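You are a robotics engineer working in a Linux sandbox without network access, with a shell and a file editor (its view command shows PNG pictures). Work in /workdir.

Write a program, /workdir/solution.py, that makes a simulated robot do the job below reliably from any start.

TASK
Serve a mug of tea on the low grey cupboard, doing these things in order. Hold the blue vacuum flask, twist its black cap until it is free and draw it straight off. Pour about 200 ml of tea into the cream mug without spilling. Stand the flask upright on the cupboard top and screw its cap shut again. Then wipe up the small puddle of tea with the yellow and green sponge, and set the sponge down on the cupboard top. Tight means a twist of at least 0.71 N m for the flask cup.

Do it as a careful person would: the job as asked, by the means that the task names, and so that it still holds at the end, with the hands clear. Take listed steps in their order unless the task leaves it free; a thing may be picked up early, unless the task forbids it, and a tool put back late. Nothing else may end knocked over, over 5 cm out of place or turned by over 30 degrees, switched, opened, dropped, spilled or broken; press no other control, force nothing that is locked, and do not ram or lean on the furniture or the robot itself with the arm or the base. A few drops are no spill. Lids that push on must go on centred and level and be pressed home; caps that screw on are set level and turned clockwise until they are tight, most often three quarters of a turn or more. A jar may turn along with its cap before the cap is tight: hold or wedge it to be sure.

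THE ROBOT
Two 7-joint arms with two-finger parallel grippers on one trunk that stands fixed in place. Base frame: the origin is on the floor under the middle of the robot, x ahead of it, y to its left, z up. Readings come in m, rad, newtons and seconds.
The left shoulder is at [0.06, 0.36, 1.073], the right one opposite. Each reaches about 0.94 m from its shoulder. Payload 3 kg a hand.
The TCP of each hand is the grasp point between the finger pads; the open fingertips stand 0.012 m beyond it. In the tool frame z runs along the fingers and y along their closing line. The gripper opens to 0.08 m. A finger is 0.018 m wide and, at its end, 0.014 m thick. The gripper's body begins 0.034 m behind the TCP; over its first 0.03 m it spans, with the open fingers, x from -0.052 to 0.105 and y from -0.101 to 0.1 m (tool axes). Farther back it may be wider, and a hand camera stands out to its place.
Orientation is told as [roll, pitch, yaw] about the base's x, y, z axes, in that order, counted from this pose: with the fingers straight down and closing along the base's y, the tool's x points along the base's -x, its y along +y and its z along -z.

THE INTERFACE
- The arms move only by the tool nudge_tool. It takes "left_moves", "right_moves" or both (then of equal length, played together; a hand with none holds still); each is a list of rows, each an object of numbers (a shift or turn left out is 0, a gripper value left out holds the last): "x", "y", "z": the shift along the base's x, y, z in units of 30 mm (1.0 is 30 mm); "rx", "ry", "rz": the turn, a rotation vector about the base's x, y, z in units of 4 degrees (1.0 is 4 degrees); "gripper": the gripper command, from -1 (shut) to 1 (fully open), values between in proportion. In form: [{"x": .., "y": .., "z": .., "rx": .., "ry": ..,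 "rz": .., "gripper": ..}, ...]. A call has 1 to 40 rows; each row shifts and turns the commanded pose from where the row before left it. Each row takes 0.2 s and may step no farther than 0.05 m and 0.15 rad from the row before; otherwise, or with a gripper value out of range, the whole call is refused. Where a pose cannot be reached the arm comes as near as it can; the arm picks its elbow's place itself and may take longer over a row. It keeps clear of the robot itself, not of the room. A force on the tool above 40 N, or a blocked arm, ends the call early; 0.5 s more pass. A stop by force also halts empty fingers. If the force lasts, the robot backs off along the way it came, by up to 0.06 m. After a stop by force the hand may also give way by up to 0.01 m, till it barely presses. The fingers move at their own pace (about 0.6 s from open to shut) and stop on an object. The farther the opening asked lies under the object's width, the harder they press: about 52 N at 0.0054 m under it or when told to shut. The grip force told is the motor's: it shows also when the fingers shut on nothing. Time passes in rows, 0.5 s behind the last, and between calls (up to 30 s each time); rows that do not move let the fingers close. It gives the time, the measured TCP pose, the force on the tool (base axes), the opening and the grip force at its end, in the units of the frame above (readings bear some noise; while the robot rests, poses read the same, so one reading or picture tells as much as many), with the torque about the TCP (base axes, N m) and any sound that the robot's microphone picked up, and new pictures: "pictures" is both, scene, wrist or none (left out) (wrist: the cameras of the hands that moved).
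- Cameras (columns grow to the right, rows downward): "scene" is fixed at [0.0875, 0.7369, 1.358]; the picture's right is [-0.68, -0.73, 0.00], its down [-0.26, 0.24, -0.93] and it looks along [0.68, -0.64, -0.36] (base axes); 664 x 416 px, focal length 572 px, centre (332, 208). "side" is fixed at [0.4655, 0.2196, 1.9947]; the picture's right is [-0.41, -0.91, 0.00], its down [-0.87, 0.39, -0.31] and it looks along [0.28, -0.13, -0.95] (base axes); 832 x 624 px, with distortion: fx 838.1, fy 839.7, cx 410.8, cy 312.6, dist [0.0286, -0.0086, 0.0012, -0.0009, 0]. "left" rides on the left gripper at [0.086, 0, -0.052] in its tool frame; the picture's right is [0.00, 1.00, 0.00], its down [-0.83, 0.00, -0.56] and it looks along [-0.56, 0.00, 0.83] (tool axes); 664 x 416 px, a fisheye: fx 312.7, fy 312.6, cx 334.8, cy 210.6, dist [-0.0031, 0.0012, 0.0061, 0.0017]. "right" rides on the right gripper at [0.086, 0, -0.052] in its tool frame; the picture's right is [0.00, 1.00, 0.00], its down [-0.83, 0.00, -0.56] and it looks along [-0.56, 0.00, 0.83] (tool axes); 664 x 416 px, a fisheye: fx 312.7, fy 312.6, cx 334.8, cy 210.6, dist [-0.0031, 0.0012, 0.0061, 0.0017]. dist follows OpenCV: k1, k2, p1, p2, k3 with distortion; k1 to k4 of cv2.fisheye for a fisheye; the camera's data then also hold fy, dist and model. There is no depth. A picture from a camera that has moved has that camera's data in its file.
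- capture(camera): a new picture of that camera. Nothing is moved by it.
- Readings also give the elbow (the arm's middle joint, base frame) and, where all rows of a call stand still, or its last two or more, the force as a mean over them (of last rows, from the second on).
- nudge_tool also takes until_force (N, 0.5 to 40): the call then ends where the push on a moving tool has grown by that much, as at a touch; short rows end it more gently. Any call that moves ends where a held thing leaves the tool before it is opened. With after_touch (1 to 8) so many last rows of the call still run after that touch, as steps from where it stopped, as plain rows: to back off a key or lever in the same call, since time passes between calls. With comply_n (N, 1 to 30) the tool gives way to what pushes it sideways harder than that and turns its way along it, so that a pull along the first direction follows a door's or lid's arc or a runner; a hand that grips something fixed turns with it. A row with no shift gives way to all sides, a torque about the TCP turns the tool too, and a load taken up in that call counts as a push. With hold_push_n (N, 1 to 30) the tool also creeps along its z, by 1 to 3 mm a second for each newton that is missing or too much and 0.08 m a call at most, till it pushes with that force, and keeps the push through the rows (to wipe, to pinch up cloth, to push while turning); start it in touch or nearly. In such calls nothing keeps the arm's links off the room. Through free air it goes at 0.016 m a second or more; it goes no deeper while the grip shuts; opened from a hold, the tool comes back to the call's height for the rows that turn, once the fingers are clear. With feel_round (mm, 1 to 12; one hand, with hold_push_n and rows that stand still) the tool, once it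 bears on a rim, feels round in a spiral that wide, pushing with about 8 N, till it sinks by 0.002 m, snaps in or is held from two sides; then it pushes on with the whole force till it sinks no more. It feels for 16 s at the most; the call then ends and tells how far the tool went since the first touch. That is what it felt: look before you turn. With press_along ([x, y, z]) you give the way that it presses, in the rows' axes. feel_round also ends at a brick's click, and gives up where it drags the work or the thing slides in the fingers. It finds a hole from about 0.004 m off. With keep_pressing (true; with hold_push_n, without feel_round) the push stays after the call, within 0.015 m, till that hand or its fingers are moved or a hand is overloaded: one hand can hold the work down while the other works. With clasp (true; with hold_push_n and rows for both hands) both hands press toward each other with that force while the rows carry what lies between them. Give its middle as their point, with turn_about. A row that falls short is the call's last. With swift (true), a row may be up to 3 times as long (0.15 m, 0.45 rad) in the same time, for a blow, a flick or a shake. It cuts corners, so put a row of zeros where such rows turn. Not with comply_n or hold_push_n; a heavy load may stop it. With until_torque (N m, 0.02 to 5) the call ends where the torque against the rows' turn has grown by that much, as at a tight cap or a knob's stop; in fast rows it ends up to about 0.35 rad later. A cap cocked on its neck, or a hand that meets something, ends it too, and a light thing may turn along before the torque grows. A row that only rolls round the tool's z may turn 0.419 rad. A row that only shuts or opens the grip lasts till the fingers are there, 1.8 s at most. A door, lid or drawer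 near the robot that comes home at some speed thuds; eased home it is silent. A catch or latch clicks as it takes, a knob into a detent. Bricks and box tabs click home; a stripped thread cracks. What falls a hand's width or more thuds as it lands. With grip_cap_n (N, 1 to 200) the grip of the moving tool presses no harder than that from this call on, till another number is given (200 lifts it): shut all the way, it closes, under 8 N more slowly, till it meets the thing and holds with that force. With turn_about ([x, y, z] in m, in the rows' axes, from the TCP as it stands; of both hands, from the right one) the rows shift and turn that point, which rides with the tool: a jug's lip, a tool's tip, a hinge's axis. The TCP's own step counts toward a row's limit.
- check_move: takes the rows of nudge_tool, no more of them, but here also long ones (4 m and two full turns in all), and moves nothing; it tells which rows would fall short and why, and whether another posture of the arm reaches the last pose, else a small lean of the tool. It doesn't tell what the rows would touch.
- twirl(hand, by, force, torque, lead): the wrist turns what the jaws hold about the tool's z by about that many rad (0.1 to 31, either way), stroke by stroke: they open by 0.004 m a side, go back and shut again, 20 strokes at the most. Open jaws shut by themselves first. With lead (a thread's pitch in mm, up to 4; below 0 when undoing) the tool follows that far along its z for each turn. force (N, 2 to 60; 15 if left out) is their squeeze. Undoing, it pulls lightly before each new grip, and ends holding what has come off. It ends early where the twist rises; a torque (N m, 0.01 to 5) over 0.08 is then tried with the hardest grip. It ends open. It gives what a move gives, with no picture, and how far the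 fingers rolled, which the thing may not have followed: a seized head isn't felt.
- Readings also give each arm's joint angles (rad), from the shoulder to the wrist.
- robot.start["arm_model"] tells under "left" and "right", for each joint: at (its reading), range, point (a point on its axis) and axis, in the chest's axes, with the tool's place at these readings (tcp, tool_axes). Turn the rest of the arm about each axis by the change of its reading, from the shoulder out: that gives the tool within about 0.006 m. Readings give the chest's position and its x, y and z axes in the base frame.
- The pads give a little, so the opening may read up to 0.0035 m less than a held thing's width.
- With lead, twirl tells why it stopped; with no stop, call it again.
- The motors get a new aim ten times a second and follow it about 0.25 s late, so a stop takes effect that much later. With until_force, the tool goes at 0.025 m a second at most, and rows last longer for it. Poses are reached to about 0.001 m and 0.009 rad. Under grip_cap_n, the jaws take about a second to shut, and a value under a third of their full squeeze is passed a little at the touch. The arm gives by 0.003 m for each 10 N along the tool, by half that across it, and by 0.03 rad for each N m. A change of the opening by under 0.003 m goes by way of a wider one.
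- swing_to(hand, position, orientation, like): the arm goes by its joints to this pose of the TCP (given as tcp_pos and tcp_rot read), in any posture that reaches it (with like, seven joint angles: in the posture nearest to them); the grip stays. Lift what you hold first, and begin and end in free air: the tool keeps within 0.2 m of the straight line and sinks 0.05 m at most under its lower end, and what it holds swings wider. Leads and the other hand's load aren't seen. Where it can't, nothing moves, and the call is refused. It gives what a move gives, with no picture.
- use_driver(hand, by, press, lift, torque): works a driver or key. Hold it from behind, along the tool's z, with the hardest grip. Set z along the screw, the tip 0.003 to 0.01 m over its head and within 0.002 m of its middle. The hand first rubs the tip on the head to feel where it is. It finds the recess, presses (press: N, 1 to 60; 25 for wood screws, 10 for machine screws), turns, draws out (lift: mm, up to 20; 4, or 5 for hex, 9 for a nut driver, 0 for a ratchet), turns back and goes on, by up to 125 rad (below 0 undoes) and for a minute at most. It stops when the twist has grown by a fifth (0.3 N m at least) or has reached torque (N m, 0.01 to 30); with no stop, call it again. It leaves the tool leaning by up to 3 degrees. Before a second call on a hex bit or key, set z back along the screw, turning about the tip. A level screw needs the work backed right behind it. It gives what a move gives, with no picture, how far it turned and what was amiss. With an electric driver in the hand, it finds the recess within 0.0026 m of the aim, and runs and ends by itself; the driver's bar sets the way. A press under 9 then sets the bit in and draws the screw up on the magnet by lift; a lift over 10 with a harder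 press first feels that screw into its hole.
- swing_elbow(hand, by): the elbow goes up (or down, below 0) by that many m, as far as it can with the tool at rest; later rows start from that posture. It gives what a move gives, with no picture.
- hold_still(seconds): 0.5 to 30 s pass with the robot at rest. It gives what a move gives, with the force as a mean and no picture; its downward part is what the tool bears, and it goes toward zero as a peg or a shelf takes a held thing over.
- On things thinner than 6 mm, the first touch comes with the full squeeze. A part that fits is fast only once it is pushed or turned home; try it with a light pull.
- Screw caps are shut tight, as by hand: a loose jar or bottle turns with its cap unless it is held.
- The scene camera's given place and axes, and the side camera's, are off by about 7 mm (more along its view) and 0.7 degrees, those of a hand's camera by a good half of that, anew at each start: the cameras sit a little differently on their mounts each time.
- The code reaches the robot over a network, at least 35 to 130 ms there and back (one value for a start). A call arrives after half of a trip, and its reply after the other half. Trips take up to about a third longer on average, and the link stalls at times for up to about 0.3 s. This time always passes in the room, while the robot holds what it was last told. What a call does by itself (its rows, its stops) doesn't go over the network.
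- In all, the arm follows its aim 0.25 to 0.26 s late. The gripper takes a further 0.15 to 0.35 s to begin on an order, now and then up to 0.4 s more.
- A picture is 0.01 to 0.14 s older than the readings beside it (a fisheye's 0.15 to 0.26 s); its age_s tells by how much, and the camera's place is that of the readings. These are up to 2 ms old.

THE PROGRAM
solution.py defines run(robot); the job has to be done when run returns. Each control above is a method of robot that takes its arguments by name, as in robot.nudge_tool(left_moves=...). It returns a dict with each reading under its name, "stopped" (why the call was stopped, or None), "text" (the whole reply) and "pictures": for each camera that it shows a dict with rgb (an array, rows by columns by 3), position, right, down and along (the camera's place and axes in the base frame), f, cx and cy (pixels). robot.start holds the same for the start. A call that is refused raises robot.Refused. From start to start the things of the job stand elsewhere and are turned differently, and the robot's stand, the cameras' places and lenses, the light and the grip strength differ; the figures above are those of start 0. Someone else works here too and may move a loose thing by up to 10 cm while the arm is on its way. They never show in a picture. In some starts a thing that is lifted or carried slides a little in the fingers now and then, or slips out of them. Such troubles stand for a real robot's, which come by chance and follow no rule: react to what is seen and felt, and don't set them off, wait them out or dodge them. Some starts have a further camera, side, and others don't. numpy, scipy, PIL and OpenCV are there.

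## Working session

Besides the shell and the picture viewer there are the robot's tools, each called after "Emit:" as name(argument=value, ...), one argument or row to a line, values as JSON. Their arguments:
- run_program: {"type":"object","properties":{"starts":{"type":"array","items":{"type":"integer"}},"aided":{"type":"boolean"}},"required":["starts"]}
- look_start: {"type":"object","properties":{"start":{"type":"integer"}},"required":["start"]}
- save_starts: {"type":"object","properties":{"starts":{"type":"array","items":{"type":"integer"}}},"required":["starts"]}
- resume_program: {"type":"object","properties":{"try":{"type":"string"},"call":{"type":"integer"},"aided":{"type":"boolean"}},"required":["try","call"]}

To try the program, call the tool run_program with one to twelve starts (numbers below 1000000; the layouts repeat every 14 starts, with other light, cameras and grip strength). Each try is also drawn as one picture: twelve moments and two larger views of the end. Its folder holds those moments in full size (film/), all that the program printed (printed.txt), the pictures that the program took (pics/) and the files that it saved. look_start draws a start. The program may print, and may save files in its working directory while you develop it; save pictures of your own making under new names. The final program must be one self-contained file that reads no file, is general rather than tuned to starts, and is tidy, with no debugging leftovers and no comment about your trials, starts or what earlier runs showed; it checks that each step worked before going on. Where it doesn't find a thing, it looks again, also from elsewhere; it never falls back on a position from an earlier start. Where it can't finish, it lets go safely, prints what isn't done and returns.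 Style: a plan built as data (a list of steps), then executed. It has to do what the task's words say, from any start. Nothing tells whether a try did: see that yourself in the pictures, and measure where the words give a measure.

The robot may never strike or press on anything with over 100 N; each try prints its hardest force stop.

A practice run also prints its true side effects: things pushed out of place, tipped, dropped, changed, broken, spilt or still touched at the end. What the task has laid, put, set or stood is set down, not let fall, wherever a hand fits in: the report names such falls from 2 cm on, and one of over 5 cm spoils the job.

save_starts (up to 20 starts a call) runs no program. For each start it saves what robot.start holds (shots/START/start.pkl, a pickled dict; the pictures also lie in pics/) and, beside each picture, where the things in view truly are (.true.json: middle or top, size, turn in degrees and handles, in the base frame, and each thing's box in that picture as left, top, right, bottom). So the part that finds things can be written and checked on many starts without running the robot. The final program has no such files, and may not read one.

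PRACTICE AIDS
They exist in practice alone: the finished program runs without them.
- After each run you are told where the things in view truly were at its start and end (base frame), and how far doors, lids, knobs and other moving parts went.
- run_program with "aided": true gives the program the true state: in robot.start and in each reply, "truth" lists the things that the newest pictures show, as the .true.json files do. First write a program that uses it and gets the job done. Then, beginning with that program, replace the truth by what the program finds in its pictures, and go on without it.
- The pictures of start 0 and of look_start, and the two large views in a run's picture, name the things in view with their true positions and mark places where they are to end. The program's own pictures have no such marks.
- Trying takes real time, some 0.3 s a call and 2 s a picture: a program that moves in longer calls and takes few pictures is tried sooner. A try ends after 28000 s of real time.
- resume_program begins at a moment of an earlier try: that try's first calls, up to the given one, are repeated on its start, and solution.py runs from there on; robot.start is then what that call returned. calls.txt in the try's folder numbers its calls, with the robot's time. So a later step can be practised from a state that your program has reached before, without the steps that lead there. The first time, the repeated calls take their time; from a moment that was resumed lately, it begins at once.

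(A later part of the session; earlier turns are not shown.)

```bash
cd /workdir; cut -c1-230 runs/009_start9/printed.txt | head -170
```

```text
== survey
1 1s nudge r [ 0.602 -0.198  1.331] w80.4 F[ 0.8 -0.5  0.7] Tz0.03
3 3s nudge l [0.601 0.201 1.33 ] w80.1 F[-0.6 -0.7 -0.5] Tz0.01
== take_flask
5 7s swing r [ 0.563 -0.282  1.323] w80.4 F[-0.6 -0.6  0.5] Tz0.02
6 9s swing r [ 0.499 -0.36   1.282] w80.4 F[-0.1 -0.4  0.6] Tz0.0
7 12s swing l [0.687 0.037 1.32 ] w80.1 F[ 0.1 -0.4  1. ] Tz-0.01
8 14s swing l [0.81  0.143 1.205] w80.1 F[-1.1 -0.2 -0.4] Tz-0.03
9 16s swing l [0.868 0.086 0.965] w80.1 F[-0.2 -0.9 -0.4] Tz0.02
11 17s nudge l [0.87  0.082 0.965] w80.1 F[ 0.  -0.6 -0.3] Tz-0.01
13 18s nudge l [0.891 0.061 0.963] w80.1 F[0.2 0.  0.3] Tz-0.01
15 20s nudge l [0.904 0.049 0.966] w80.1 F[-0.2  0.3 -0.9] Tz0.02
17 21s nudge l [0.913 0.04  0.964] w80.1 F[0.1 0.5 0.7] Tz-0.01
19 22s nudge l [0.913 0.04  0.964] w73.0 F[0.63 0.17 0.11] Tz-0.02 vacuum @[38  0  2] t0
20 24s hold_ l [0.913 0.04  0.964] w73.0 F[ 0.63 -0.03 -0.13] Tz0.01 vacuum @[38  0  2] t0
21 30s nudge l [0.701 0.003 0.979] w72.6 F[-1.  -0.3 -7.3] Tz-0.01 vacuum @[38  0  2] t0
22 32s nudge l [0.701 0.003 0.964] w72.6 F[-0.4 -0.6 -4.6] Tz0.01 vacuum @[37  0  2] t0 stopped in row 7 (left hand): the force on the tool changed by as much as was asked; the c
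23 34s hold_ l [0.701 0.003 0.964] w72.6 F[-0.07  0.01 -5.29] Tz-0.01 vacuum @[37  0  2] t0
24 34s nudge l [0.702 0.004 0.964] w72.6 F[ 0.  -0.7 -6.1] Tz0.01 vacuum @[37  0  2] t0
25 36s hold_ l [0.702 0.004 0.964] w72.6 F[-0.29 -0.4  -5.93] Tz-0.01 vacuum @[37  0  2] t0
26 37s nudge l [0.702 0.004 0.964] w72.6 F[ 0.2  1.7 -4.8] Tz0.0 vacuum @[37  0  2] t0
27 38s hold_ l [0.702 0.003 0.964] w72.6 F[ 0.27  0.53 -4.87] Tz0.06 vacuum @[37  0  2] t0
28 39s nudge l [0.702 0.003 0.964] w72.6 F[-0.1  1.1 -4.6] Tz0.0 vacuum @[37  0  2] t0
29 41s hold_ l [0.702 0.003 0.964] w72.6 F[ 0.39  0.51 -4.84] Tz0.04 vacuum @[37  0  2] t0
30 42s nudge l [0.702 0.003 0.964] w72.6 F[-0.6 -0.8 -1.9] Tz0.0 vacuum @[37  0  2] t0
31 44s nudge l [0.702 0.003 0.964] w79.9 F[-0.03  0.18 -1.83] Tz0.01 MOVED vacuum flask [0.702 0.001 0.927]->[0.699 0.002 0.926]
32 45s hold_
33 45s nudge l [0.704 0.011 0.963] w79.9 F[-0.1 -0.6  0. ] Tz0.02
35 46s nudge l [0.702 0.016 0.966] w79.9 F[0.1 0.5 1. ] Tz-0.02
37 47s nudge l [0.7   0.006 0.966] w79.9 F[-0.1  0.  -0.7] Tz0.05
39 49s nudge l [0.7   0.006 0.965] w72.9 F[-0.12  0.09  0.05] Tz-0.01 vacuum @[39  0  4] t0
40 50s hold_ l [0.7   0.006 0.965] w72.9 F[ 0.    0.16 -0.29] Tz0.0 vacuum @[39  0  4] t0
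== open_cap
41 52s swing r [ 0.641 -0.194  1.236] w80.4 F[ 0.4 -1.1  0.2] Tz-0.01
42 54s swing r [0.699 0.004 1.121] w80.4 F[ 0.2 -1.2 -0.1] Tz-0.02
43 55s nudge r [0.701 0.005 1.083] w80.4 F[ 0.   0.2 -0.6] Tz-0.02
45 57s nudge r [0.697 0.001 1.045] w80.4 F[-0.1  0.2  0.4] Tz0.01
46 60s nudge r [0.697 0.001 1.044] w72.4 F[ 0.13 -0.87  0.07] Tz0.09 flask c@[-2  0 12] t0
47 61s hold_ r [0.697 0.001 1.044] w72.4 F[-0.05 -1.06 -0.01] Tz0.08 flask c@[-2  0 12] t0 l [0.7   0.006 0.965] w72.9 F[-0.34  0.92  0.51] Tz-0.09 vacuum @[38  0  4] t0
48 65s nudge r [0.698 0.    1.044] w72.4 F[ 0.  -2.2 -0.3] Tz-0.03 flask c@[-2  0 12] t0
49 103s twirl r [0.7   0.003 1.054] w72.2 F[ 0.1  0.3 -0.2] Tz0.0 flask c@[ 0  0 12] t1 fingers rolled: -9.076 strokes: 4 stopped: it has come off its thread and is still held
50 104s nudge r [0.7   0.003 1.055] w72.2 F[-0.04 -0.16 -0.27] Tz0.0 flask c@[ 0  0 12] t1
51 105s hold_ r [0.7   0.003 1.055] w72.2 F[ 0.05 -0.3  -0.73] Tz0.03 flask c@[ 0  0 12] t1 l [0.7   0.006 0.965] w72.8 F[-0.13  0.34 -0.01] Tz-0.02 vacuum @[39  0  4] t0
53 109s nudge r [0.699 0.002 1.121] w72.2 F[-0.2 -0.8 -1.2] Tz-0.03 flask c@[-1  0 12] t1
== pour
55 112s swing r [ 0.696 -0.078  1.187] w72.2 F[-0.4 -0.1 -0.7] Tz-0.01 flask c@[ 0  0 12] t6
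56 114s swing r [ 0.683 -0.164  1.27 ] w72.2 F[ 0.6  0.1 -0.8] Tz-0.03 flask c@[ 0  0 11] t15
57 115s swing r [ 0.682 -0.144  1.093] w72.2 F[ 0.3  0.6 -0.6] Tz0.01 flask c@[ 0  0 12] t15
59 118s swing r [ 0.683 -0.194  1.18 ] w72.2 F[-0.4  0.4  0.3] Tz-0.02 flask c@[ 0  0 12] t15
61 123s nudge l [ 0.581 -0.135  0.983] w72.8 F[-0.8  0.5 -7. ] Tz0.04 vacuum @[39  0  4] t0
62 124s nudge l [ 0.581 -0.135  0.987] w72.8 F[ 0.2 -0.3 -7. ] Tz0.04 vacuum @[39  0  4] t0
65 127s nudge l [ 0.588 -0.133  0.982] w72.8 F[ 0.1 -0.7 -6.5] Tz0.03 vacuum @[38  0  4] t47
66 158s hold_ r [ 0.684 -0.194  1.179] w72.2 F[-0.03  0.01 -0.49] Tz0.03 flask c@[-1  0 11] t15 l [ 0.588 -0.133  0.982] w72.8 F[ 0.02  0.   -7.07] Tz-0.02 vacuum @[38  0  5] t47
69 160s nudge l [ 0.585 -0.135  0.982] w72.8 F[-0.2 -0.8 -7.1] Tz0.0 vacuum @[38  0  5] t50
70 162s hold_ r [ 0.684 -0.194  1.179] w72.2 F[-0.08  0.01 -0.46] Tz0.03 flask c@[-1  0 11] t15 l [ 0.585 -0.135  0.982] w72.8 F[-0.09  0.03 -7.  ] Tz0.0 vacuum @[38  0  5] t50
71 164s nudge l [ 0.584 -0.134  0.984] w72.8 F[ 0.5  0.3 -7.4] Tz0.02 vacuum @[39  0  5] t54
72 166s hold_ r [ 0.684 -0.194  1.179] w72.0 F[-0.03  0.06 -0.41] Tz0.0 flask c@[-1  0 11] t15 l [ 0.584 -0.134  0.984] w72.8 F[ 0.1   0.19 -7.24] Tz-0.02 vacuum @[39  0  5] t54
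73 168s nudge l [ 0.582 -0.135  0.981] w72.8 F[-1.   0.1 -7.6] Tz0.01 vacuum @[39  0  4] t57
74 170s hold_ r [ 0.684 -0.194  1.179] w72.0 F[ 0.11 -0.02 -0.41] Tz-0.02 flask c@[-1  0 11] t15 l [ 0.582 -0.135  0.981] w72.8 F[-0.08  0.09 -6.88] Tz0.03 vacuum @[39  0  4] t57
75 172s nudge l [ 0.583 -0.135  0.969] w72.8 F[ 0.2  0.  -7.5] Tz0.03 vacuum @[39  0  5] t60
76 175s hold_ r [ 0.684 -0.194  1.179] w72.0 F[-0.09 -0.1  -0.41] Tz0.04 flask c@[-1  0 11] t15 l [ 0.582 -0.135  0.97 ] w72.8 F[-0.25 -0.1  -7.16] Tz-0.03 vacuum @[39  0  5] t60
77 176s nudge l [ 0.581 -0.135  0.956] w72.8 F[-0.4  0.2 -6.5] Tz-0.03 vacuum @[39  0  4] t63
78 179s hold_ r [ 0.684 -0.194  1.179] w72.0 F[ 0.02 -0.08 -0.25] Tz0.0 flask c@[-1  0 11] t15 l [ 0.581 -0.135  0.956] w72.8 F[ 0.    0.1  -7.12] Tz-0.04 vacuum @[38  0  4] t63
79 180s nudge l [ 0.58  -0.136  0.944] w72.8 F[ 0.6 -0.1 -7.4] Tz-0.01 vacuum @[39 -1  5] t66
80 183s hold_ r [ 0.684 -0.194  1.179] w72.0 F[ 0.   -0.14 -0.48] Tz0.04 flask c@[-1  0 11] t15 l [ 0.58  -0.136  0.944] w72.8 F[ 0.08  0.13 -7.04] Tz-0.02 vacuum @[39  0  5] t66
81 185s nudge l [ 0.581 -0.137  0.931] w72.8 F[ 0.   0.1 -7.2] Tz0.01 vacuum @[39  0  5] t69
82 187s hold_ r [ 0.684 -0.194  1.179] w72.0 F[ 0.11  0.05 -0.55] Tz0.05 flask c@[-1  0 11] t15 l [ 0.581 -0.137  0.931] w72.8 F[-0.09 -0.02 -7.19] Tz0.0 vacuum @[39  0  5] t69
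83 189s nudge l [ 0.579 -0.135  0.92 ] w72.8 F[ 0.2 -1.1 -7.4] Tz-0.03 vacuum @[39  0  4] t72
84 191s hold_ r [ 0.684 -0.194  1.179] w72.0 F[-0.07  0.2  -0.54] Tz-0.01 flask c@[-1  0 11] t15 l [ 0.579 -0.135  0.92 ] w72.8 F[-0.31  0.15 -7.  ] Tz-0.02 vacuum @[39  0  4] t72
85 193s nudge l [ 0.58  -0.136  0.923] w72.8 F[ 0.7  0.8 -6. ] Tz-0.02 vacuum @[39  0  4] t75
86 196s hold_ r [ 0.684 -0.194  1.179] w72.0 F[ 0.02  0.09 -0.67] Tz0.02 flask c@[-1  0 11] t15 l [ 0.58  -0.136  0.923] w72.8 F[ 0.27 -0.04 -7.19] Tz-0.03 vacuum @[39  0  4] t75
87 197s nudge l [ 0.58  -0.135  0.926] w72.8 F[-0.9  1.2 -7.1] Tz-0.01 vacuum @[39  1  5] t78
88 200s hold_ r [ 0.684 -0.194  1.179] w72.0 F[ 0.01 -0.12 -0.33] Tz0.02 flask c@[-1  0 11] t15 l [ 0.58  -0.136  0.926] w72.8 F[ 0.18 -0.01 -7.12] Tz-0.04 vacuum @[39  0  5] t78
89 202s nudge l [ 0.582 -0.136  0.929] w72.8 F[-0.3 -0.5 -6.8] Tz-0.02 vacuum @[39  0  4] t81
90 204s hold_ r [ 0.684 -0.194  1.179] w72.0 F[ 0.14  0.1  -0.52] Tz0.0 flask c@[-1  0 11] t15 l [ 0.582 -0.136  0.929] w72.8 F[ 0.11  0.11 -6.96] Tz0.01 vacuum @[39  0  4] t81
91 206s nudge l [ 0.581 -0.136  0.929] w72.8 F[-1.2  0.9 -8.1] Tz0.01 vacuum @[39  0  4] t84
92 208s hold_ r [ 0.684 -0.194  1.179] w72.0 F[ 0.12 -0.02 -0.5 ] Tz0.01 flask c@[-1  0 11] t15 l [ 0.582 -0.135  0.93 ] w72.8 F[ 0.01 -0.1  -6.81] Tz-0.01 vacuum @[39  0  4] t84
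93 210s nudge l [ 0.583 -0.135  0.934] w72.8 F[ 0.1  0.1 -6.2] Tz-0.02 vacuum @[39  0  5] t87
94 214s hold_ r [ 0.684 -0.194  1.179] w72.0 F[-0.08  0.09 -0.56] Tz0.03 flask c@[-1  0 11] t15 l [ 0.583 -0.135  0.935] w72.8 F[ 0.19 -0.03 -5.57] Tz0.01 vacuum @[39  1  5] t87
95 226s hold_ r [ 0.684 -0.194  1.179] w72.0 F[-0.06 -0.05 -0.48] Tz0.01 flask c@[-1  0 11] t15 l [ 0.583 -0.135  0.935] w72.8 F[-0.09 -0.09 -5.33] Tz-0.01 vacuum @[39  1  5] t87
96 227s nudge l [ 0.584 -0.134  0.936] w72.8 F[ 0.7  1.1 -5. ] Tz-0.03 vacuum @[39  0  4] t87
97 230s hold_ r [ 0.684 -0.194  1.179] w72.0 F[-0.06 -0.01 -0.57] Tz0.05 flask c@[-1  0 11] t15 l [ 0.584 -0.134  0.936] w72.8 F[ 0.09 -0.07 -5.16] Tz-0.02 vacuum @[38  0  5] t87
98 243s hold_ r [ 0.684 -0.194  1.179] w72.0 F[ 0.03  0.03 -0.54] Tz0.01 flask c@[-1  0 11] t15 l [ 0.584 -0.134  0.936] w72.8 F[ 0.04 -0.04 -5.06] Tz0.0 vacuum @[38  0  5] t87
101 248s nudge l [ 0.582 -0.136  0.988] w72.8 F[-0.1 -0.4 -4.2] Tz0.01 vacuum @[38  0  5] t1
102 269s hold_ r [ 0.684 -0.194  1.179] w72.0 F[ 0.01  0.01 -0.49] Tz0.02 flask c@[-1  0 11] t15 l [ 0.582 -0.136  0.988] w72.8 F[ 0.01 -0.01 -5.07] Tz0.0 vacuum @[39  0  5] t1
poured 204 ml
== stand_flask
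103 275s nudge l [0.699 0.003 0.979] w72.8 F[-0.3 -0.1 -5.3] Tz-0.02 vacuum @[39  0  5] t1
104 276s nudge l [0.701 0.003 0.966] w72.8 F[ 0.2  0.7 -4.8] Tz-0.02 vacuum @[39  0  4] t1 stopped in row 7 (left hand): the force on the tool changed by as much as was asked; the c
105 278s hold_ r [ 0.684 -0.194  1.179] w72.0 F[ 0.19  0.13 -0.41] Tz0.0 flask c@[-1  0 11] t15 l [0.701 0.003 0.966] w72.8 F[ 0.12  0.19 -5.09] Tz-0.04 vacuum @[39  0  4] t1
106 279s nudge l [0.7   0.003 0.966] w72.8 F[ 0.4 -0.8 -2.7] Tz0.02 vacuum @[39  0  5] t1
107 280s hold_ r [ 0.684 -0.194  1.179] w72.0 F[-0.29  0.37 -0.49] Tz0.01 flask c@[-1  0 11] t15 l [0.7   0.003 0.966] w72.8 F[ 0.53 -0.56 -1.34] Tz-0.04 vacuum @[39  0  5] t1
108 281s nudge l [0.7   0.003 0.965] w72.8 F[-0.5 -0.6  2.3] Tz-0.02 vacuum @[38  0  4] t0
109 283s hold_ r [ 0.684 -0.194  1.179] w72.0 F[-0.23  0.05 -0.5 ] Tz0.03 flask c@[-1 -1 12] t15 l [0.7   0.003 0.965] w72.8 F[ 0.56 -0.41  2.73] Tz0.0 vacuum @[38  0  4] t0
110 285s nudge l [0.7   0.003 0.966] w79.9 F[-0.17 -0.18 -1.11] Tz-0.01
111 286s hold_ r [ 0.684 -0.194  1.179] w72.0 F[ 0.09  0.15 -0.43] Tz-0.02 flask c@[-1  0 11] t15
112 287s nudge l [0.702 0.011 0.964] w79.9 F[-0.2  0.   0.3] Tz-0.02
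114 288s nudge l [0.706 0.029 0.966] w79.9 F[ 0.2  0.4 -0.9] Tz-0.03
116 289s nudge l [0.702 0.014 0.965] w79.9 F[1.  0.6 0.1] Tz-0.01
118 290s nudge l [0.698 0.001 0.964] w79.9 F[0.  0.2 0.3] Tz-0.02
120 292s nudge l [0.699 0.    0.965] w72.6 F[ 0.17 -0.2   0.14] Tz0.03 vacuum @[38  0  2] t0
121 293s hold_ r [ 0.684 -0.194  1.179] w72.0 F[-0.09 -0.01 -0.32] Tz0.0 flask c@[-1  0 11] t15 l [0.699 0.    0.965] w72.6 F[ 0.57 -0.15 -0.23] Tz-0.03 vacuum @[38  0  2] t0
== shut_cap
122 296s swing r [ 0.698 -0.002  1.121] w72.0 F[-0.1 -1.3 -0.6] Tz0.02 flask c@[ 0  0 12] t0
123 297s nudge r [ 0.699 -0.004  1.119] w72.0 F[ 0.2 -0.7  0.4] Tz0.01 flask c@[ 0 -1 12] t0
125 302s nudge r [ 0.698 -0.003  1.048] w71.9 F[0.6 1.1 0.2] Tz-0.05 flask c@[ 0  0 12] t0 stopped in row 21 (right hand): the force on the tool changed by as much as was asked; the
126 337s twirl r [ 0.698 -0.002  1.045] w79.8 F[-0.2  -0.47  0.12] Tz0.01 fingers rolled: 5.847 strokes: 5 stopped: the twist at the wrist rose to the torque asked for
127 339s nudge r [ 0.697 -0.002  1.045] w73.1 F[-0.17  0.2   0.16] Tz0.0 flask c@[ 6  0 13] t0
128 340s hold_ r [ 0.697 -0.002  1.045] w73.1 F[0.03 0.32 0.53] Tz-0.1 flask c@[ 6  0 13] t0 l [ 0.699 -0.     0.964] w71.3 F[-0.18 -0.1   0.32] Tz0.16 vacuum @[37  1  8] t0
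129 341s nudge r [ 0.697 -0.002  1.045] w73.1 F[-0.7  0.5  0.2] Tz-0.03 flask c@[ 6 -1 13] t0
130 342s nudge r [ 0.697 -0.002  1.045] w73.1 F[-1.2 -0.5  1. ] Tz0.24 flask c@[ 5  0 13] t0
131 343s nudge r [ 0.697 -0.002  1.045] w73.1 F[-0.5 -0.5  0.8] Tz0.52 flask c@[ 5  0 13] t0
132 344s nudge r [ 0.697 -0.002  1.045] w73.1 F[-1.2 -1.6 -0.2] Tz1.11 flask c@[ 5  0 13] t0
133 345s nudge r [ 0.698 -0.002  1.045] w80.1 F[-0.61 -0.36 -0.11] Tz0.02
134 346s hold_ l [ 0.699 -0.     0.965] w71.3 F[ 1.   -0.13  0.14] Tz0.04 vacuum @[39  1  8] t0
135 347s nudge r [ 0.697 -0.003  1.096] w80.1 F[-0.1 -0.1 -0.6] Tz-0.02
== release_flask
136 349s swing r [ 0.639 -0.196  1.22 ] w80.1 F[ 0.9  0.7 -0.9] Tz-0.01
137 351s swing r [ 0.499 -0.361  1.282] w80.1 F[ 0.2  0.4 -0.5] Tz-0.04
138 352s nudge l [0.699 0.    0.965] w79.9 F[-0.25  0.12  0.12] Tz0.0
139 353s hold_
140 355s nudge l [0.715 0.063 0.965] w79.9 F[-0.6  0.3  0. ] Tz0.0
142 357s swing l [0.659 0.131 1.078] w79.9 F[-0.4 -0.4 -0.8] Tz-0.02
143 359s swing l [0.591 0.237 1.18 ] w79.9 F[-0.3 -0.7  0.2] Tz-0.01
144 361s swing l [0.499 0.359 1.282] w79.9 F[ 0.2 -1.2 -0.6] Tz-0.03
== take_sponge
145 362s swing l [0.637 0.288 1.161] w79.9 F[ 0.7 -0.2  0.8] Tz-0.02
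146 365s swing l [0.717 0.194 1.   ] w79.9 F[ 0.  -0.6  0.1] Tz0.0
148 368s swing l [0.851 0.22  0.906] w79.9 F[-0.5  0.4 -0.5] Tz-0.01
150 372s nudge l [0.863 0.213 0.821] w79.9 F[0.  0.6 0.4] Tz0.02
151 376s nudge l [0.862 0.214 0.821] w40.8 F[-0.06  0.11  0.38] Tz0.01 sponge@[2 0 4] tNone
152 377s hold_ l [0.862 0.214 0.821] w39.1 F[ 0.04 -0.03  1.1 ] Tz0.01 sponge@[2 0 3] tNone
== wipe
153 381s nudge l [0.679 0.165 0.839] w39.0 F[-0.1  0.3  1. ] Tz-0.01 sponge@[3 0 5] tNone
155 383s nudge l [0.681 0.165 0.821] w39.0 F[-0.2 -0.6 -0.5] Tz0.0 sponge@[2 0 3] tNone stopped in row 6 (left hand): the force on the tool changed by as much as was asked; the c
156 391s nudge l [0.753 0.209 0.816] w39.2 F[1.4 1.8 5.3] Tz0.02 sponge@[1 1 0] tNone
157 393s nudge l [0.704 0.149 0.816] w39.2 F[0.1 1.7 4.7] Tz0.0 sponge@[2 1 0] tNone
158 394s nudge l [0.703 0.147 0.831] w38.9 F[ 0.7 -1.1 -0.5] Tz0.01 sponge@[3 0 4] tNone
== lay_sponge_down
159 397s nudge l [0.862 0.212 0.84 ] w38.9 F[-0.2 -0.7  0.3] Tz-0.03 sponge@[3 0 6] tNone
160 400s nudge l [0.863 0.214 0.82 ] w38.9 F[ 0.9 -0.2  1.2] Tz-0.05 sponge@[3 0 3] tNone stopped in row 8 (left hand): the force on the tool changed by as much as was asked; the c
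161 401s nudge l [0.862 0.214 0.82 ] w80.2 F[0.13 0.1  0.17] Tz-0.02
162 402s hold_
163 404s nudge l [0.851 0.22  0.907] w80.2 F[0.7 0.6 0.6] Tz0.0
165 406s swing l [0.717 0.192 1.   ] w80.2 F[-0.7 -0.3 -1.3] Tz0.01
167 407s swing r [ 0.499 -0.36   1.282] w80.1 F[0.  0.3 0.1] Tz-0.03
168 409s swing l [0.638 0.288 1.161] w80.2 F[-1.1  0.2  0.4] Tz0.0
169 410s swing l [0.5   0.359 1.281] w80.2 F[ 0.2 -0.8 -0.7] Tz0.0
END real 911s
```

```bash
cd /workdir; cut -c1-260 runs/010_start0/printed.txt | head -70; for s in 137 67 81 151; do echo == $s; cat runs/013_start$s/printed.txt | cut -c1-250; done
```

```text
start 62.7 [ 0.7515 -0.1763  1.0441] z [ 0.0019  0.0097 -1.    ] j7 -0.69 w71.6 F [-0.9, 2.6, 2.5] T [0.11, 0.23, -0.09] cap [ 0.751 -0.177  1.032] 159.0 0 fl [ 0.751 -0.177  0.927] 119.0 0
j7 -0.689
back 71.7 [ 0.7515 -0.1767  1.0431] z [ 0.0012 -0.0053 -1.    ] j7 1.90 w79.9 F [-0.1, 0.8, -0.4] T [-0.04, 0.0, -0.01] cap [ 0.751 -0.177  1.032] 158.0 0 fl [ 0.751 -0.177  0.927] 119.0 0
grip 74.6 [ 0.7512 -0.1765  1.0432] z [ 0.0012 -0.0053 -1.    ] j7 1.90 w71.4 F [0.0, -0.2, 0.0] T [-0.02, -0.01, -0.01] cap [ 0.751 -0.177  1.032] 158.0 0 fl [ 0.751 -0.177  0.927] 119.0 0
0.0 76.4 [ 0.7512 -0.1765  1.0434] z [ 0.0024 -0.0048 -1.    ] j7 1.67 w71.4 F [-0.7, 0.4, -0.4] T [0.01, -0.03, -0.02] cap [ 0.751 -0.177  1.033] 172.0 0 fl [ 0.751 -0.177  0.927] 119.0 0
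0.1 77.3 [ 0.7512 -0.1766  1.0436] z [ 0.0035 -0.0041 -1.    ] j7 1.43 w71.4 F [0.7, -0.7, -3.0] T [0.05, -0.03, -0.02] cap [ 0.751 -0.177  1.033] -174.0 0 fl [ 0.751 -0.177  0.927] 119.0 0
0.2 78.3 [ 0.7516 -0.1764  1.0438] z [ 0.0028 -0.0042 -1.    ] j7 1.19 w71.4 F [-1.0, -0.8, -0.1] T [0.03, 0.0, -0.01] cap [ 0.752 -0.177  1.033] -160.0 0 fl [ 0.752 -0.177  0.927] 119.0 0
0.3 79.3 [ 0.7518 -0.1764  1.0438] z [ 0.0043 -0.0012 -1.    ] j7 0.95 w71.4 F [-0.9, -0.8, -2.7] T [0.05, -0.09, -0.01] cap [ 0.752 -0.177  1.033] -145.0 0 fl [ 0.751 -0.177  0.927] 119.0 0
0.4 80.2 [ 0.7516 -0.1766  1.044 ] z [ 0.0054  0.0017 -1.    ] j7 0.70 w71.4 F [-1.8, -0.6, -1.3] T [-0.04, -0.04, 0.01] cap [ 0.751 -0.177  1.033] -131.0 0 fl [ 0.751 -0.177  0.927] 119.0 0
0.5 81.2 [ 0.7519 -0.1769  1.0442] z [ 0.0017  0.0027 -1.    ] j7 0.46 w71.4 F [-2.3, 1.4, -0.5] T [0.03, 0.02, -0.03] cap [ 0.752 -0.177  1.033] -116.0 0 fl [ 0.752 -0.177  0.927] 119.0 0
0.6 82.2 [ 0.7517 -0.1769  1.0443] z [ 0.004  0.004 -1.   ] j7 0.23 w71.4 F [-1.6, 0.7, -3.0] T [0.03, -0.04, -0.02] cap [ 0.752 -0.177  1.034] -102.0 0 fl [ 0.751 -0.177  0.927] 119.0 0
0.7 83.2 [ 0.7517 -0.1769  1.0443] z [ 0.0021  0.0037 -1.    ] j7 -0.01 w71.4 F [-1.4, 0.1, -2.9] T [0.05, -0.04, -0.03] cap [ 0.752 -0.177  1.034] -88.0 0 fl [ 0.751 -0.177  0.927] 119.0 0
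0.8 84.1 [ 0.7517 -0.1769  1.0444] z [ 0.0024  0.0059 -1.    ] j7 -0.25 w71.4 F [-1.4, -0.2, -3.2] T [0.01, -0.01, 0.03] cap [ 0.752 -0.177  1.034] -74.0 0 fl [ 0.751 -0.177  0.927] 119.0 0
0.9 85.1 [ 0.7516 -0.177   1.0446] z [ 0.0001  0.0071 -1.    ] j7 -0.49 w71.4 F [0.3, -0.1, -4.3] T [0.0, 0.03, -0.03] cap [ 0.752 -0.177  1.034] -59.0 0 fl [ 0.751 -0.177  0.927] 119.0 0
0.10 86.1 [ 0.7516 -0.1768  1.0447] z [-0.0008  0.0064 -1.    ] j7 -0.73 w71.4 F [-1.0, 0.1, -3.4] T [0.08, -0.04, -0.04] cap [ 0.752 -0.177  1.034] -45.0 0 fl [ 0.751 -0.177  0.927] 119.0 0
0.11 87.0 [ 0.7516 -0.1766  1.0451] z [-0.0013  0.0057 -1.    ] j7 -0.96 w71.4 F [-0.4, -1.1, -2.9] T [0.0, -0.02, 0.01] cap [ 0.752 -0.177  1.034] -31.0 0 fl [ 0.751 -0.177  0.927] 119.0 0
0.12 88.0 [ 0.7516 -0.1767  1.0453] z [-0.0027  0.0052 -1.    ] j7 -1.21 w71.4 F [-1.2, -0.2, -7.3] T [0.03, 0.01, -0.08] cap [ 0.752 -0.177  1.034] -16.0 0 fl [ 0.751 -0.177  0.927] 119.0 0
0.13 89.0 [ 0.7516 -0.1767  1.0454] z [-0.0053  0.0061 -1.    ] j7 -1.44 w71.4 F [-1.9, -0.2, -3.4] T [0.06, -0.02, -0.08] cap [ 0.752 -0.177  1.035] -2.0 0 fl [ 0.751 -0.177  0.927] 119.0 0
0.14 89.9 [ 0.752  -0.1765  1.0456] z [-0.0075  0.0042 -1.    ] j7 -1.68 w71.4 F [-1.3, -0.7, -5.1] T [-0.05, -0.01, 0.03] cap [ 0.752 -0.176  1.035] 12.0 0 fl [ 0.752 -0.176  0.927] 119.0 0
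0.15 90.9 [ 0.7515 -0.1768  1.0459] z [-0.0068  0.0035 -1.    ] j7 -1.92 w71.4 F [-0.9, 0.6, -6.3] T [0.0, -0.09, -0.04] cap [ 0.752 -0.177  1.035] 27.0 0 fl [ 0.751 -0.177  0.927] 119.0 0
j7 -1.922
back 102.0 [ 0.7517 -0.1766  1.0463] z [ 0.0015 -0.0052 -1.    ] j7 1.85 w80.0 F [-1.0, -0.9, -0.8] T [0.04, -0.01, -0.01] cap [ 0.751 -0.177  1.035] 27.0 0 fl [ 0.751 -0.177  0.927] 119.0 0
grip 104.7 [ 0.7514 -0.1768  1.0463] z [ 0.0015 -0.0052 -1.    ] j7 1.85 w72.9 F [-0.1, 0.2, -0.6] T [-0.04, -0.03, 0.03] cap [ 0.751 -0.177  1.035] 27.0 0 fl [ 0.751 -0.177  0.927] 119.0 0
1.0 105.6 [ 0.7513 -0.1767  1.0465] z [ 0.0027 -0.0046 -1.    ] j7 1.61 w72.9 F [-0.4, 0.5, 0.4] T [0.05, 0.04, 0.0] cap [ 0.751 -0.177  1.035] 41.0 0 fl [ 0.751 -0.177  0.926] 119.0 0
1.1 106.6 [ 0.7513 -0.1767  1.0467] z [ 0.0038 -0.0038 -1.    ] j7 1.37 w72.9 F [0.3, -0.6, 0.3] T [0.01, 0.02, -0.01] cap [ 0.751 -0.177  1.035] 56.0 0 fl [ 0.751 -0.177  0.926] 119.0 0
1.2 107.6 [ 0.7513 -0.1767  1.0468] z [ 0.0046 -0.0028 -1.    ] j7 1.14 w72.9 F [0.9, -0.1, -0.2] T [-0.03, -0.01, 0.01] cap [ 0.751 -0.177  1.035] 70.0 0 fl [ 0.751 -0.177  0.926] 119.0 0
1.3 108.5 [ 0.7514 -0.1768  1.0468] z [ 0.0045 -0.0023 -1.    ] j7 0.90 w72.9 F [0.6, 0.5, 0.0] T [0.01, 0.04, -0.01] cap [ 0.751 -0.177  1.036] 84.0 0 fl [ 0.751 -0.177  0.927] 119.0 0
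1.4 109.5 [ 0.7514 -0.1768  1.0469] z [ 0.0054 -0.0002 -1.    ] j7 0.66 w72.9 F [-0.4, -0.3, -0.1] T [-0.01, 0.02, -0.01] cap [ 0.751 -0.177  1.036] 98.0 0 fl [ 0.751 -0.177  0.926] 119.0 0
1.5 110.5 [ 0.7514 -0.1767  1.0471] z [ 0.0071 -0.0002 -1.    ] j7 0.42 w72.9 F [-0.6, -0.6, -0.8] T [0.06, 0.01, -0.08] cap [ 0.751 -0.177  1.036] 113.0 0 fl [ 0.751 -0.177  0.926] 119.0 0
1.6 111.5 [ 0.7509 -0.1772  1.0472] z [ 0.0068  0.0026 -1.    ] j7 0.18 w72.9 F [0.1, 0.5, -0.8] T [0.02, 0.01, -0.03] cap [ 0.751 -0.177  1.036] 127.0 0 fl [ 0.751 -0.177  0.927] 119.0 0
1.7 112.4 [ 0.7511 -0.1771  1.0481] z [ 0.0072  0.0067 -1.    ] j7 -0.07 w72.9 F [0.2, 0.1, -0.3] T [0.01, -0.01, 0.03] cap [ 0.751 -0.177  1.037] 141.0 0 fl [ 0.751 -0.177  0.926] 119.0 0
1.8 113.4 [ 0.7515 -0.177   1.0478] z [ 0.0031  0.0044 -1.    ] j7 -0.30 w72.9 F [-0.8, 0.4, -0.4] T [-0.04, -0.02, 0.03] cap [ 0.751 -0.177  1.036] 156.0 0 fl [ 0.751 -0.177  0.927] 119.0 0
1.9 114.4 [ 0.7518 -0.1766  1.0471] z [ 0.0019  0.005  -1.    ] j7 -0.54 w72.9 F [-0.7, -0.3, -0.5] T [-0.01, 0.04, 0.03] cap [ 0.752 -0.177  1.036] 170.0 0 fl [ 0.751 -0.177  0.926] 119.0 0
1.10 115.3 [ 0.751  -0.1769  1.0479] z [ 0.0006  0.0054 -1.    ] j7 -0.78 w72.9 F [0.8, 1.1, -0.4] T [0.02, -0.04, 0.0] cap [ 0.751 -0.177  1.037] -176.0 0 fl [ 0.751 -0.177  0.926] 119.0 0
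1.11 116.3 [ 0.751  -0.1769  1.0475] z [ 0.0012  0.0049 -1.    ] j7 -1.02 w72.9 F [-0.1, 0.2, -0.1] T [0.02, -0.04, -0.01] cap [ 0.751 -0.177  1.036] -161.0 0 fl [ 0.751 -0.177  0.926] 119.0 0
1.12 117.3 [ 0.7516 -0.1762  1.0484] z [-0.     0.003 -1.   ] j7 -1.25 w72.9 F [0.3, 0.6, -1.4] T [-0.01, -0.02, 0.02] cap [ 0.751 -0.176  1.037] -147.0 0 fl [ 0.751 -0.177  0.927] 119.0 0
1.13 118.2 [ 0.7514 -0.1772  1.0481] z [-0.0032  0.0043 -1.    ] j7 -1.50 w72.9 F [-0.5, 1.3, -0.2] T [0.05, 0.05, -0.02] cap [ 0.751 -0.177  1.037] -133.0 0 fl [ 0.751 -0.177  0.927] 119.0 0
1.14 119.2 [ 0.7513 -0.1767  1.0488] z [-0.0019  0.0035 -1.    ] j7 -1.74 w72.9 F [0.5, 0.2, -0.9] T [0.03, 0.0, 0.0] cap [ 0.751 -0.177  1.037] -118.0 0 fl [ 0.751 -0.177  0.927] 119.0 0
1.15 120.2 [ 0.7517 -0.177   1.0498] z [-0.0042  0.0015 -1.    ] j7 -1.98 w72.9 F [0.0, -0.2, -0.4] T [0.0, 0.0, 0.0] cap [ 0.752 -0.177  1.038] -104.0 0 fl [ 0.751 -0.177  0.927] 119.0 0
j7 -1.976
back 130.3 [ 0.7509 -0.1771  1.0497] z [-0.0003 -0.003  -1.    ] j7 1.85 w80.0 F [-0.2, -0.6, 0.6] T [-0.02, 0.02, -0.01] cap [ 0.751 -0.177  1.036] -105.0 0 fl [ 0.751 -0.177  0.926] 119.0 0
grip 132.9 [ 0.7509 -0.1767  1.0496] z [-0.0003 -0.003  -1.    ] j7 1.85 w73.2 F [0.0, 0.1, 0.6] T [-0.01, 0.0, 0.02] cap [ 0.751 -0.177  1.036] -105.0 0 fl [ 0.751 -0.177  0.926] 119.0 0
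2.0 133.9 [ 0.7511 -0.1771  1.0496] z [ 0.0005 -0.003  -1.    ] j7 1.61 w73.2 F [-0.1, 0.0, -0.5] T [0.03, -0.01, 0.0] cap [ 0.751 -0.177  1.036] -90.0 0 fl [ 0.751 -0.177  0.926] 119.0 0
2.1 134.9 [ 0.7512 -0.177   1.0497] z [ 0.0016 -0.0037 -1.    ] j7 1.37 w73.2 F [-0.2, -0.5, -0.3] T [-0.02, -0.02, 0.0] cap [ 0.751 -0.177  1.036] -76.0 0 fl [ 0.751 -0.177  0.926] 119.0 0
2.2 135.8 [ 0.751  -0.1766  1.0497] z [ 0.0024 -0.0032 -1.    ] j7 1.12 w73.2 F [-0.4, -0.8, 0.2] T [-0.06, -0.14, 0.02] cap [ 0.751 -0.176  1.036] -62.0 0 fl [ 0.751 -0.177  0.926] 119.0 0
2.3 136.8 [ 0.7513 -0.1765  1.0497] z [ 0.0011 -0.0034 -1.    ] j7 0.89 w73.2 F [0.7, -1.0, 0.1] T [0.0, 0.03, -0.01] cap [ 0.751 -0.176  1.036] -47.0 0 fl [ 0.751 -0.177  0.926] 119.0 0
2.4 137.8 [ 0.7513 -0.1764  1.0497] z [ 0.0029 -0.0034 -1.    ] j7 0.64 w73.2 F [-0.2, 1.1, 0.8] T [-0.01, 0.0, -0.01] cap [ 0.751 -0.176  1.036] -33.0 0 fl [ 0.751 -0.177  0.926] 119.0 0
2.5 138.8 [ 0.7513 -0.1766  1.0514] z [ 0.0072  0.0009 -1.    ] j7 0.40 w73.2 F [0.2, 0.2, -0.7] T [-0.01, 0.0, -0.01] cap [ 0.751 -0.176  1.038] -19.0 0 fl [ 0.751 -0.177  0.926] 119.0 0
2.6 139.8 [ 0.7513 -0.1764  1.0506] z [ 0.007   0.0006 -1.    ] j7 0.17 w73.2 F [-0.5, 0.6, -0.2] T [0.01, 0.06, -0.02] cap [ 0.751 -0.177  1.037] -4.0 0 fl [ 0.751 -0.177  0.926] 119.0 0
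2.7 140.8 [ 0.7518 -0.1767  1.051 ] z [ 0.0054 -0.0002 -1.    ] j7 -0.07 w73.2 F [-0.4, -0.5, 0.5] T [0.03, 0.02, -0.05] cap [ 0.752 -0.177  1.037] 10.0 0 fl [ 0.751 -0.177  0.927] 119.0 0
2.8 141.8 [ 0.7517 -0.1764  1.0508] z [ 0.0053  0.0011 -1.    ] j7 -0.32 w73.2 F [-0.2, -0.5, -0.1] T [0.0, 0.01, -0.02] cap [ 0.751 -0.177  1.037] 25.0 0 fl [ 0.751 -0.177  0.926] 119.0 0
2.9 142.7 [ 0.7517 -0.1766  1.0512] z [ 0.0048  0.0024 -1.    ] j7 -0.55 w73.2 F [-0.3, -0.4, 0.4] T [0.0, -0.03, 0.03] cap [ 0.751 -0.177  1.037] 39.0 0 fl [ 0.751 -0.177  0.926] 119.0 0
2.10 143.7 [ 0.7515 -0.1769  1.0519] z [ 0.0036  0.0026 -1.    ] j7 -0.79 w73.2 F [1.5, 0.2, 0.2] T [-0.01, 0.01, 0.02] cap [ 0.752 -0.177  1.038] 53.0 0 fl [ 0.751 -0.177  0.926] 119.0 0
2.11 144.7 [ 0.7521 -0.1763  1.0511] z [-0.0015  0.0024 -1.    ] j7 -1.03 w73.2 F [-1.4, -0.6, -0.3] T [-0.05, 0.1, -0.03] cap [ 0.752 -0.177  1.037] 67.0 0 fl [ 0.751 -0.177  0.927] 119.0 0
2.12 145.8 [ 0.7516 -0.1761  1.0526] z [ 0.0019  0.005  -1.    ] j7 -1.27 w73.2 F [-0.9, 0.1, 0.3] T [0.01, -0.04, 0.0] cap [ 0.752 -0.176  1.039] 82.0 0 fl [ 0.751 -0.177  0.926] 119.0 0
2.13 146.7 [ 0.7509 -0.1764  1.0514] z [ 0.0008  0.0044 -1.    ] j7 -1.51 w73.2 F [-0.1, -1.1, -0.1] T [0.02, 0.0, 0.02] cap [ 0.751 -0.177  1.038] 96.0 0 fl [ 0.751 -0.177  0.927] 119.0 0
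2.14 147.7 [ 0.7512 -0.1762  1.0521] z [-0.0035  0.0061 -1.    ] j7 -1.75 w73.2 F [0.4, -0.5, -0.4] T [0.0, 0.0, -0.04] cap [ 0.751 -0.176  1.038] 110.0 0 fl [ 0.751 -0.177  0.927] 119.0 0
2.15 148.7 [ 0.7512 -0.1772  1.0527] z [-0.0049  0.005  -1.    ] j7 -1.99 w73.2 F [-0.4, -0.6, -0.3] T [-0.03, -0.02, -0.01] cap [ 0.751 -0.177  1.039] 125.0 0 fl [ 0.751 -0.177  0.927] 119.0 0
pull 149.4 [ 0.7512 -0.1771  1.0534] z [-0.0035  0.0036 -1.    ] j7 -1.99 w73.2 F [0.0, -0.1, -0.7] T [-0.03, -0.04, 0.02] cap [ 0.751 -0.177  1.04 ] 125.0 0 fl [ 0.751 -0.177  0.926] 119.0 0
pull 150.2 [ 0.7511 -0.1769  1.0542] z [-0.0035  0.0036 -1.    ] j7 -1.99 w73.2 F [0.5, 0.4, -0.6] T [-0.03, 0.02, 0.0] cap [ 0.751 -0.177  1.041] 125.0 0 fl [ 0.751 -0.177  0.926] 119.0 0
pull 151.0 [ 0.7511 -0.1769  1.0553] z [-0.0035  0.0036 -1.    ] j7 -1.99 w73.2 F [0.5, -0.4, -0.3] T [0.01, -0.02, -0.01] cap [ 0.751 -0.177  1.042] 125.0 0 fl [ 0.751 -0.177  0.926] 119.0 0
pull 151.8 [ 0.7511 -0.177   1.0562] z [-0.0035  0.0036 -1.    ] j7 -1.99 w73.2 F [1.1, 0.1, -0.7] T [-0.01, 0.0, -0.02] cap [ 0.751 -0.177  1.042] 125.0 0 fl [ 0.751 -0.177  0.926] 119.0 0
pull 152.5 [ 0.7512 -0.1771  1.057 ] z [-0.0035  0.0036 -1.    ] j7 -1.99 w73.2 F [-0.2, 0.2, -0.8] T [-0.02, -0.01, 0.01] cap [ 0.751 -0.177  1.043] 125.0 0 fl [ 0.751 -0.177  0.926] 119.0 0
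pull 153.3 [ 0.7512 -0.1771  1.0584] z [-0.0049  0.005  -1.    ] j7 -1.99 w73.2 F [0.1, 0.1, 0.2] T [-0.01, -0.02, 0.01] cap [ 0.751 -0.177  1.045] 125.0 0 fl [ 0.751 -0.177  0.926] 119.0 0
== 137
EVENT vacuum flask r1 side3 t=49 z=1.026 [40. -0.  3.]->[45.  0.  3.] ax[-1.   -0.    0.01] tilt 0 w72.7 F[-0.1, 0.5, -8.2] stop None sound None
== 67
53 61s nudge r [ 0.732 -0.119  0.966] w79.8 F[ 0.06  0.22 -0.79] Tz-0.01 MOVED vacuum flask [ 0.733 -0.115  0.927]->[ 0.73  -0.113  0.926]
EVENT vacuum flask r1 side3 t=51 z=1.024 [37. -0.  4.]->[40.  0.  3.] ax[-1. -0.  0.] tilt 0 w72.8 F[0.1, -0.4, -8.7] stop None sound None
== 81
EVENT vacuum flask r1 side0 t=46 z=1.025 [38.  0.  3.]->[44. -0.  3.] ax[-1.    0.01  0.  ] tilt 1 w72.9 F[0.0, -0.3, -7.6] stop None sound None
== 151
32 36s nudge r [ 0.73  -0.119  0.987] w79.8 F[-0.27 -0.14 -1.3 ] Tz-0.01 MOVED vacuum flask [ 0.73  -0.117  0.927]->[ 0.734 -0.116  0.926]
41 45s nudge r [ 0.735 -0.119  1.007] w71.7 F[-0.2 -1.8  3.6] Tz-0.03 flask c@[-26   1   9] t3 MOVED vacuum flask [ 0.735 -0.116  0.946]->[ 0.741 -0.112  0.928]
42 47s nudge r [ 0.735 -0.117  1.025] w71.6 F[-1.  -0.6 -7.4] Tz0.01 flask c@[-26   1   9] t3 MOVED vacuum flask [ 0.741 -0.112  0.928]->[ 0.741 -0.11   0.945]
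43 48s nudge r [ 0.685 -0.117  1.025] w71.6 F[ 0.1  0.2 -7.7] Tz0.03 flask c@[-26   2  10] t3 MOVED vacuum flask [ 0.741 -0.11   0.945]->[ 0.691 -0.11   0.945]
44 49s nudge r [ 0.735 -0.118  1.024] w71.6 F[ 0.6 -0.4 -7.7] Tz-0.02 flask c@[-26   1   9] t3 MOVED vacuum flask [ 0.691 -0.11   0.945]->[ 0.741 -0.111  0.945]
45 50s nudge r [ 0.685 -0.117  1.026] w71.6 F[ 1.1  0.1 -7.1] Tz0.01 flask c@[-25   2   9] t3 MOVED vacuum flask [ 0.741 -0.111  0.945]->[ 0.691 -0.11   0.946]
46 52s nudge r [ 0.735 -0.118  1.025] w71.6 F[-0.1 -0.2 -7.5] Tz-0.04 flask c@[-26   2   9] t3 MOVED vacuum flask [ 0.691 -0.11   0.946]->[ 0.741 -0.111  0.945]
47 53s nudge r [ 0.685 -0.117  1.026] w71.6 F[-0.7  1.  -7.9] Tz0.01 flask c@[-25   2  10] t3 MOVED vacuum flask [ 0.741 -0.111  0.945]->[ 0.691 -0.11   0.946]
48 54s nudge r [ 0.736 -0.117  1.026] w71.6 F[ 0.3 -0.5 -7.8] Tz-0.02 flask c@[-26   1  10] t3 MOVED vacuum flask [ 0.691 -0.11   0.946]->[ 0.742 -0.11   0.946]
49 55s nudge r [ 0.685 -0.117  1.025] w71.6 F[ 0.2 -0.8 -7.7] Tz0.03 flask c@[-26   1  10] t3 MOVED vacuum flask [ 0.742 -0.11   0.946]->[ 0.691 -0.109  0.945]
50 57s nudge r [ 0.734 -0.118  1.024] w71.6 F[ 0.2 -0.8 -7.9] Tz0.0 flask c@[-26   2  10] t3 MOVED vacuum flask [ 0.691 -0.109  0.945]->[ 0.74  -0.111  0.944]
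51 59s nudge r [ 0.734 -0.118  1.008] w71.6 F[-0.2 -0.1 -4.9] Tz0.02 flask c@[-25   1  10] t3 MOVED vacuum flask [ 0.74  -0.111  0.944]->[ 0.74  -0.111  0.928] stopped in row 5 (right hand): the force
55 64s nudge r [ 0.718 -0.181  1.008] w79.9 F[-0.1  0.6  1.3] Tz0.04 MOVED vacuum flask [ 0.742 -0.112  0.927]->[ 0.746 -0.116  0.926]
EVENT vacuum flask r0 up0 t=20 z=0.987 [38.  1.  3.]->[60.  0.  2.] ax[-1. -0. -0.] tilt 0 w72.9 F[-0.4, 0.0, 3.1] stop None sound None
EVENT vacuum flask r1 up1 t=45 z=1.007 [39. -1.  3.]->[79. -5.  9.] ax[-1.    0.06  0.  ] tilt 3 w71.7 F[-0.2, -1.8, 3.6] stop None sound None
```

```bash
cd /workdir; for s in 0 1 5 8; do echo "=== $s"; grep -n -E "^==|twirl|Failed|Error|stopped|REFUSED|MOVED" runs/009_start$s/printed.txt | cut -c1-240 | head -30; done; grep -h twirl runs/00[7-9]*/printed.txt | cut -c1-220
```

```text
=== 0
1:== survey
4:== take_flask
17:22 32s nudge l [ 0.748 -0.178  0.964] w71.5 F[-0.6 -0.1 -4.1] Tz0.04 vacuum @[37  0  3] t0 stopped in row 7 (left hand): the force on the tool changed by as much as was asked; the c
30:== open_cap
38:46 110s twirl r [ 0.749 -0.175  1.048] w79.9 F[ 0.13 -0.26 -0.31] Tz-0.02 fingers rolled: -6.231 strokes: 6 stopped: it turns too hard, or the strokes slip, at about 2.86 N m
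39:47 123s twirl r [ 0.75  -0.174  1.049] w79.9 F[ 0.39 -0.29  0.03] Tz0.01 fingers rolled: -0.105 strokes: 2 stopped: it turns too hard, or the strokes slip, at about 2.31 N m
40:48 136s twirl r [ 0.75  -0.174  1.05 ] w79.9 F[ 0.3  -0.21  0.11] Tz0.0 fingers rolled: -0.105 strokes: 2 stopped: it turns too hard, or the strokes slip, at about 2.11 N m
49:    raise Failed(f"the cap did not come free: {stopped}")
50:<run_path>.Failed: the cap did not come free: it turns too hard, or the strokes slip, at about 2.11 N m
=== 1
1:== survey
4:== take_flask
17:22 31s nudge r [ 0.649 -0.102  0.965] w72.5 F[-0.5 -0.1 -5.4] Tz0.03 vacuum @[38  0  4] t0 stopped in row 7 (right hand): the force on the tool changed by as much as was asked; the 
32:== open_cap
40:48 94s twirl l [ 0.65  -0.1    1.052] w72.8 F[ 0.3  0.3 -1.3] Tz-0.02 flask c@[ 0  0 12] t0 fingers rolled: -7.505 strokes: 3 stopped: it has come off its thread and is still held
44:== pour
45:54 REFUSED swing_to it found no way there; nothing moved
59:    raise Failed("no place to look from")
60:<run_path>.Failed: no place to look from
=== 5
1:== survey
4:== take_flask
17:22 34s nudge r [0.676 0.322 0.965] w72.1 F[-0.6  0.1 -5. ] Tz-0.01 vacuum @[38  0  4] t0 stopped in row 7 (right hand): the force on the tool changed by as much as was asked; the 
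32:== open_cap
39:47 121s twirl l [0.676 0.325 1.049] w80.2 F[0.45 0.78 0.09] Tz-0.02 fingers rolled: -7.645 strokes: 6 stopped: it turns too hard, or the strokes slip, at about 2.94 N m
40:48 134s twirl l [0.676 0.326 1.049] w80.2 F[ 0.09  0.51 -0.24] Tz0.01 fingers rolled: -0.087 strokes: 2 stopped: it turns too hard, or the strokes slip, at about 2.51 N m
41:49 146s twirl l [0.677 0.326 1.05 ] w80.2 F[0.14 0.08 0.04] Tz-0.02 fingers rolled: -0.122 strokes: 2 stopped: it turns too hard, or the strokes slip, at about 1.59 N m
50:    raise Failed(f"the cap did not come free: {stopped}")
51:<run_path>.Failed: the cap did not come free: it turns too hard, or the strokes slip, at about 1.59 N m
=== 8
1:== survey
4:== take_flask
31:    raise Failed(f"the {hand} hand fell short")
32:<run_path>.Failed: the left hand fell short
  STOP twirl it has come off its thread and is still held
  STOP twirl it has come off its thread and is still held
44 86s twirl l [ 0.652 -0.05   1.052] w72.9 F[ 1.6  0.4 -0.1] Tz0.01 flask c@[-1  0 10] t0 fingers rolled: -7.505 strokes: 3 stopped: it has come off its thread and is still held
114 286s twirl l [ 0.647 -0.052  1.042] w80.1 F[-0.18 -0.05  0.06] Tz-0.02 fingers rolled: 5.777 strokes: 4 stopped: the twist at the wrist rose to the torque asked for
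46 110s twirl r [ 0.749 -0.175  1.048] w79.9 F[ 0.13 -0.26 -0.31] Tz-0.02 fingers rolled: -6.231 strokes: 6 stopped: it turns too hard, or the strokes slip, at about 2.86 N m
47 123s twirl r [ 0.75  -0.174  1.049] w79.9 F[ 0.39 -0.29  0.03] Tz0.01 fingers rolled: -0.105 strokes: 2 stopped: it turns too hard, or the strokes slip, at about 2.31 N m
48 136s twirl r [ 0.75  -0.174  1.05 ] w79.9 F[ 0.3  -0.21  0.11] Tz0.0 fingers rolled: -0.105 strokes: 2 stopped: it turns too hard, or the strokes slip, at about 2.11 N m
48 94s twirl l [ 0.65  -0.1    1.052] w72.8 F[ 0.3  0.3 -1.3] Tz-0.02 flask c@[ 0  0 12] t0 fingers rolled: -7.505 strokes: 3 stopped: it has come off its thread and is still held
49 96s twirl l [ 0.651 -0.05   1.053] w73.1 F[ 0.1 -0.2 -0.5] Tz0.01 flask c@[ 0  0 11] t1 fingers rolled: -7.505 strokes: 3 stopped: it has come off its thread and is still held
126 338s twirl l [ 0.649 -0.053  1.044] w80.1 F[ 0.08 -0.25  0.04] Tz-0.02 fingers rolled: 5.794 strokes: 4 stopped: the twist at the wrist rose to the torque asked for
46 89s twirl l [ 0.65  -0.05   1.053] w73.1 F[ 0.1 -0.2 -1.1] Tz-0.03 flask c@[-1  0 11] t0 fingers rolled: -7.505 strokes: 3 stopped: it has come off its thread and is still held
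121 319s twirl l [ 0.651 -0.05   1.044] w79.7 F[0.09 0.24 0.21] Tz0.03 fingers rolled: 8.936 strokes: 5 stopped: the twist at the wrist rose to the torque asked for
47 121s twirl l [0.676 0.325 1.049] w80.2 F[0.45 0.78 0.09] Tz-0.02 fingers rolled: -7.645 strokes: 6 stopped: it turns too hard, or the strokes slip, at about 2.94 N m
48 134s twirl l [0.676 0.326 1.049] w80.2 F[ 0.09  0.51 -0.24] Tz0.01 fingers rolled: -0.087 strokes: 2 stopped: it turns too hard, or the strokes slip, at about 2.51 N m
49 146s twirl l [0.677 0.326 1.05 ] w80.2 F[0.14 0.08 0.04] Tz-0.02 fingers rolled: -0.122 strokes: 2 stopped: it turns too hard, or the strokes slip, at about 1.59 N m
28 76s twirl r [ 0.631 -0.128  1.053] w72.5 F[-0.1 -0.1 -0.5] Tz-0.01 flask c@[ 0  0 10] t1 fingers rolled: -9.425 strokes: 4 stopped: it has come off its thread and is still held
102 290s twirl r [ 0.626 -0.126  1.042] w80.0 F[ 0.29 -0.37 -0.36] Tz0.01 fingers rolled: 5.847 strokes: 5 stopped: the twist at the wrist rose to the torque asked for
49 103s twirl r [0.7   0.003 1.054] w72.2 F[ 0.1  0.3 -0.2] Tz0.0 flask c@[ 0  0 12] t1 fingers rolled: -9.076 strokes: 4 stopped: it has come off its thread and is still held
126 337s twirl r [ 0.698 -0.002  1.045] w79.8 F[-0.2  -0.47  0.12] Tz0.01 fingers rolled: 5.847 strokes: 5 stopped: the twist at the wrist rose to the torque asked for
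```

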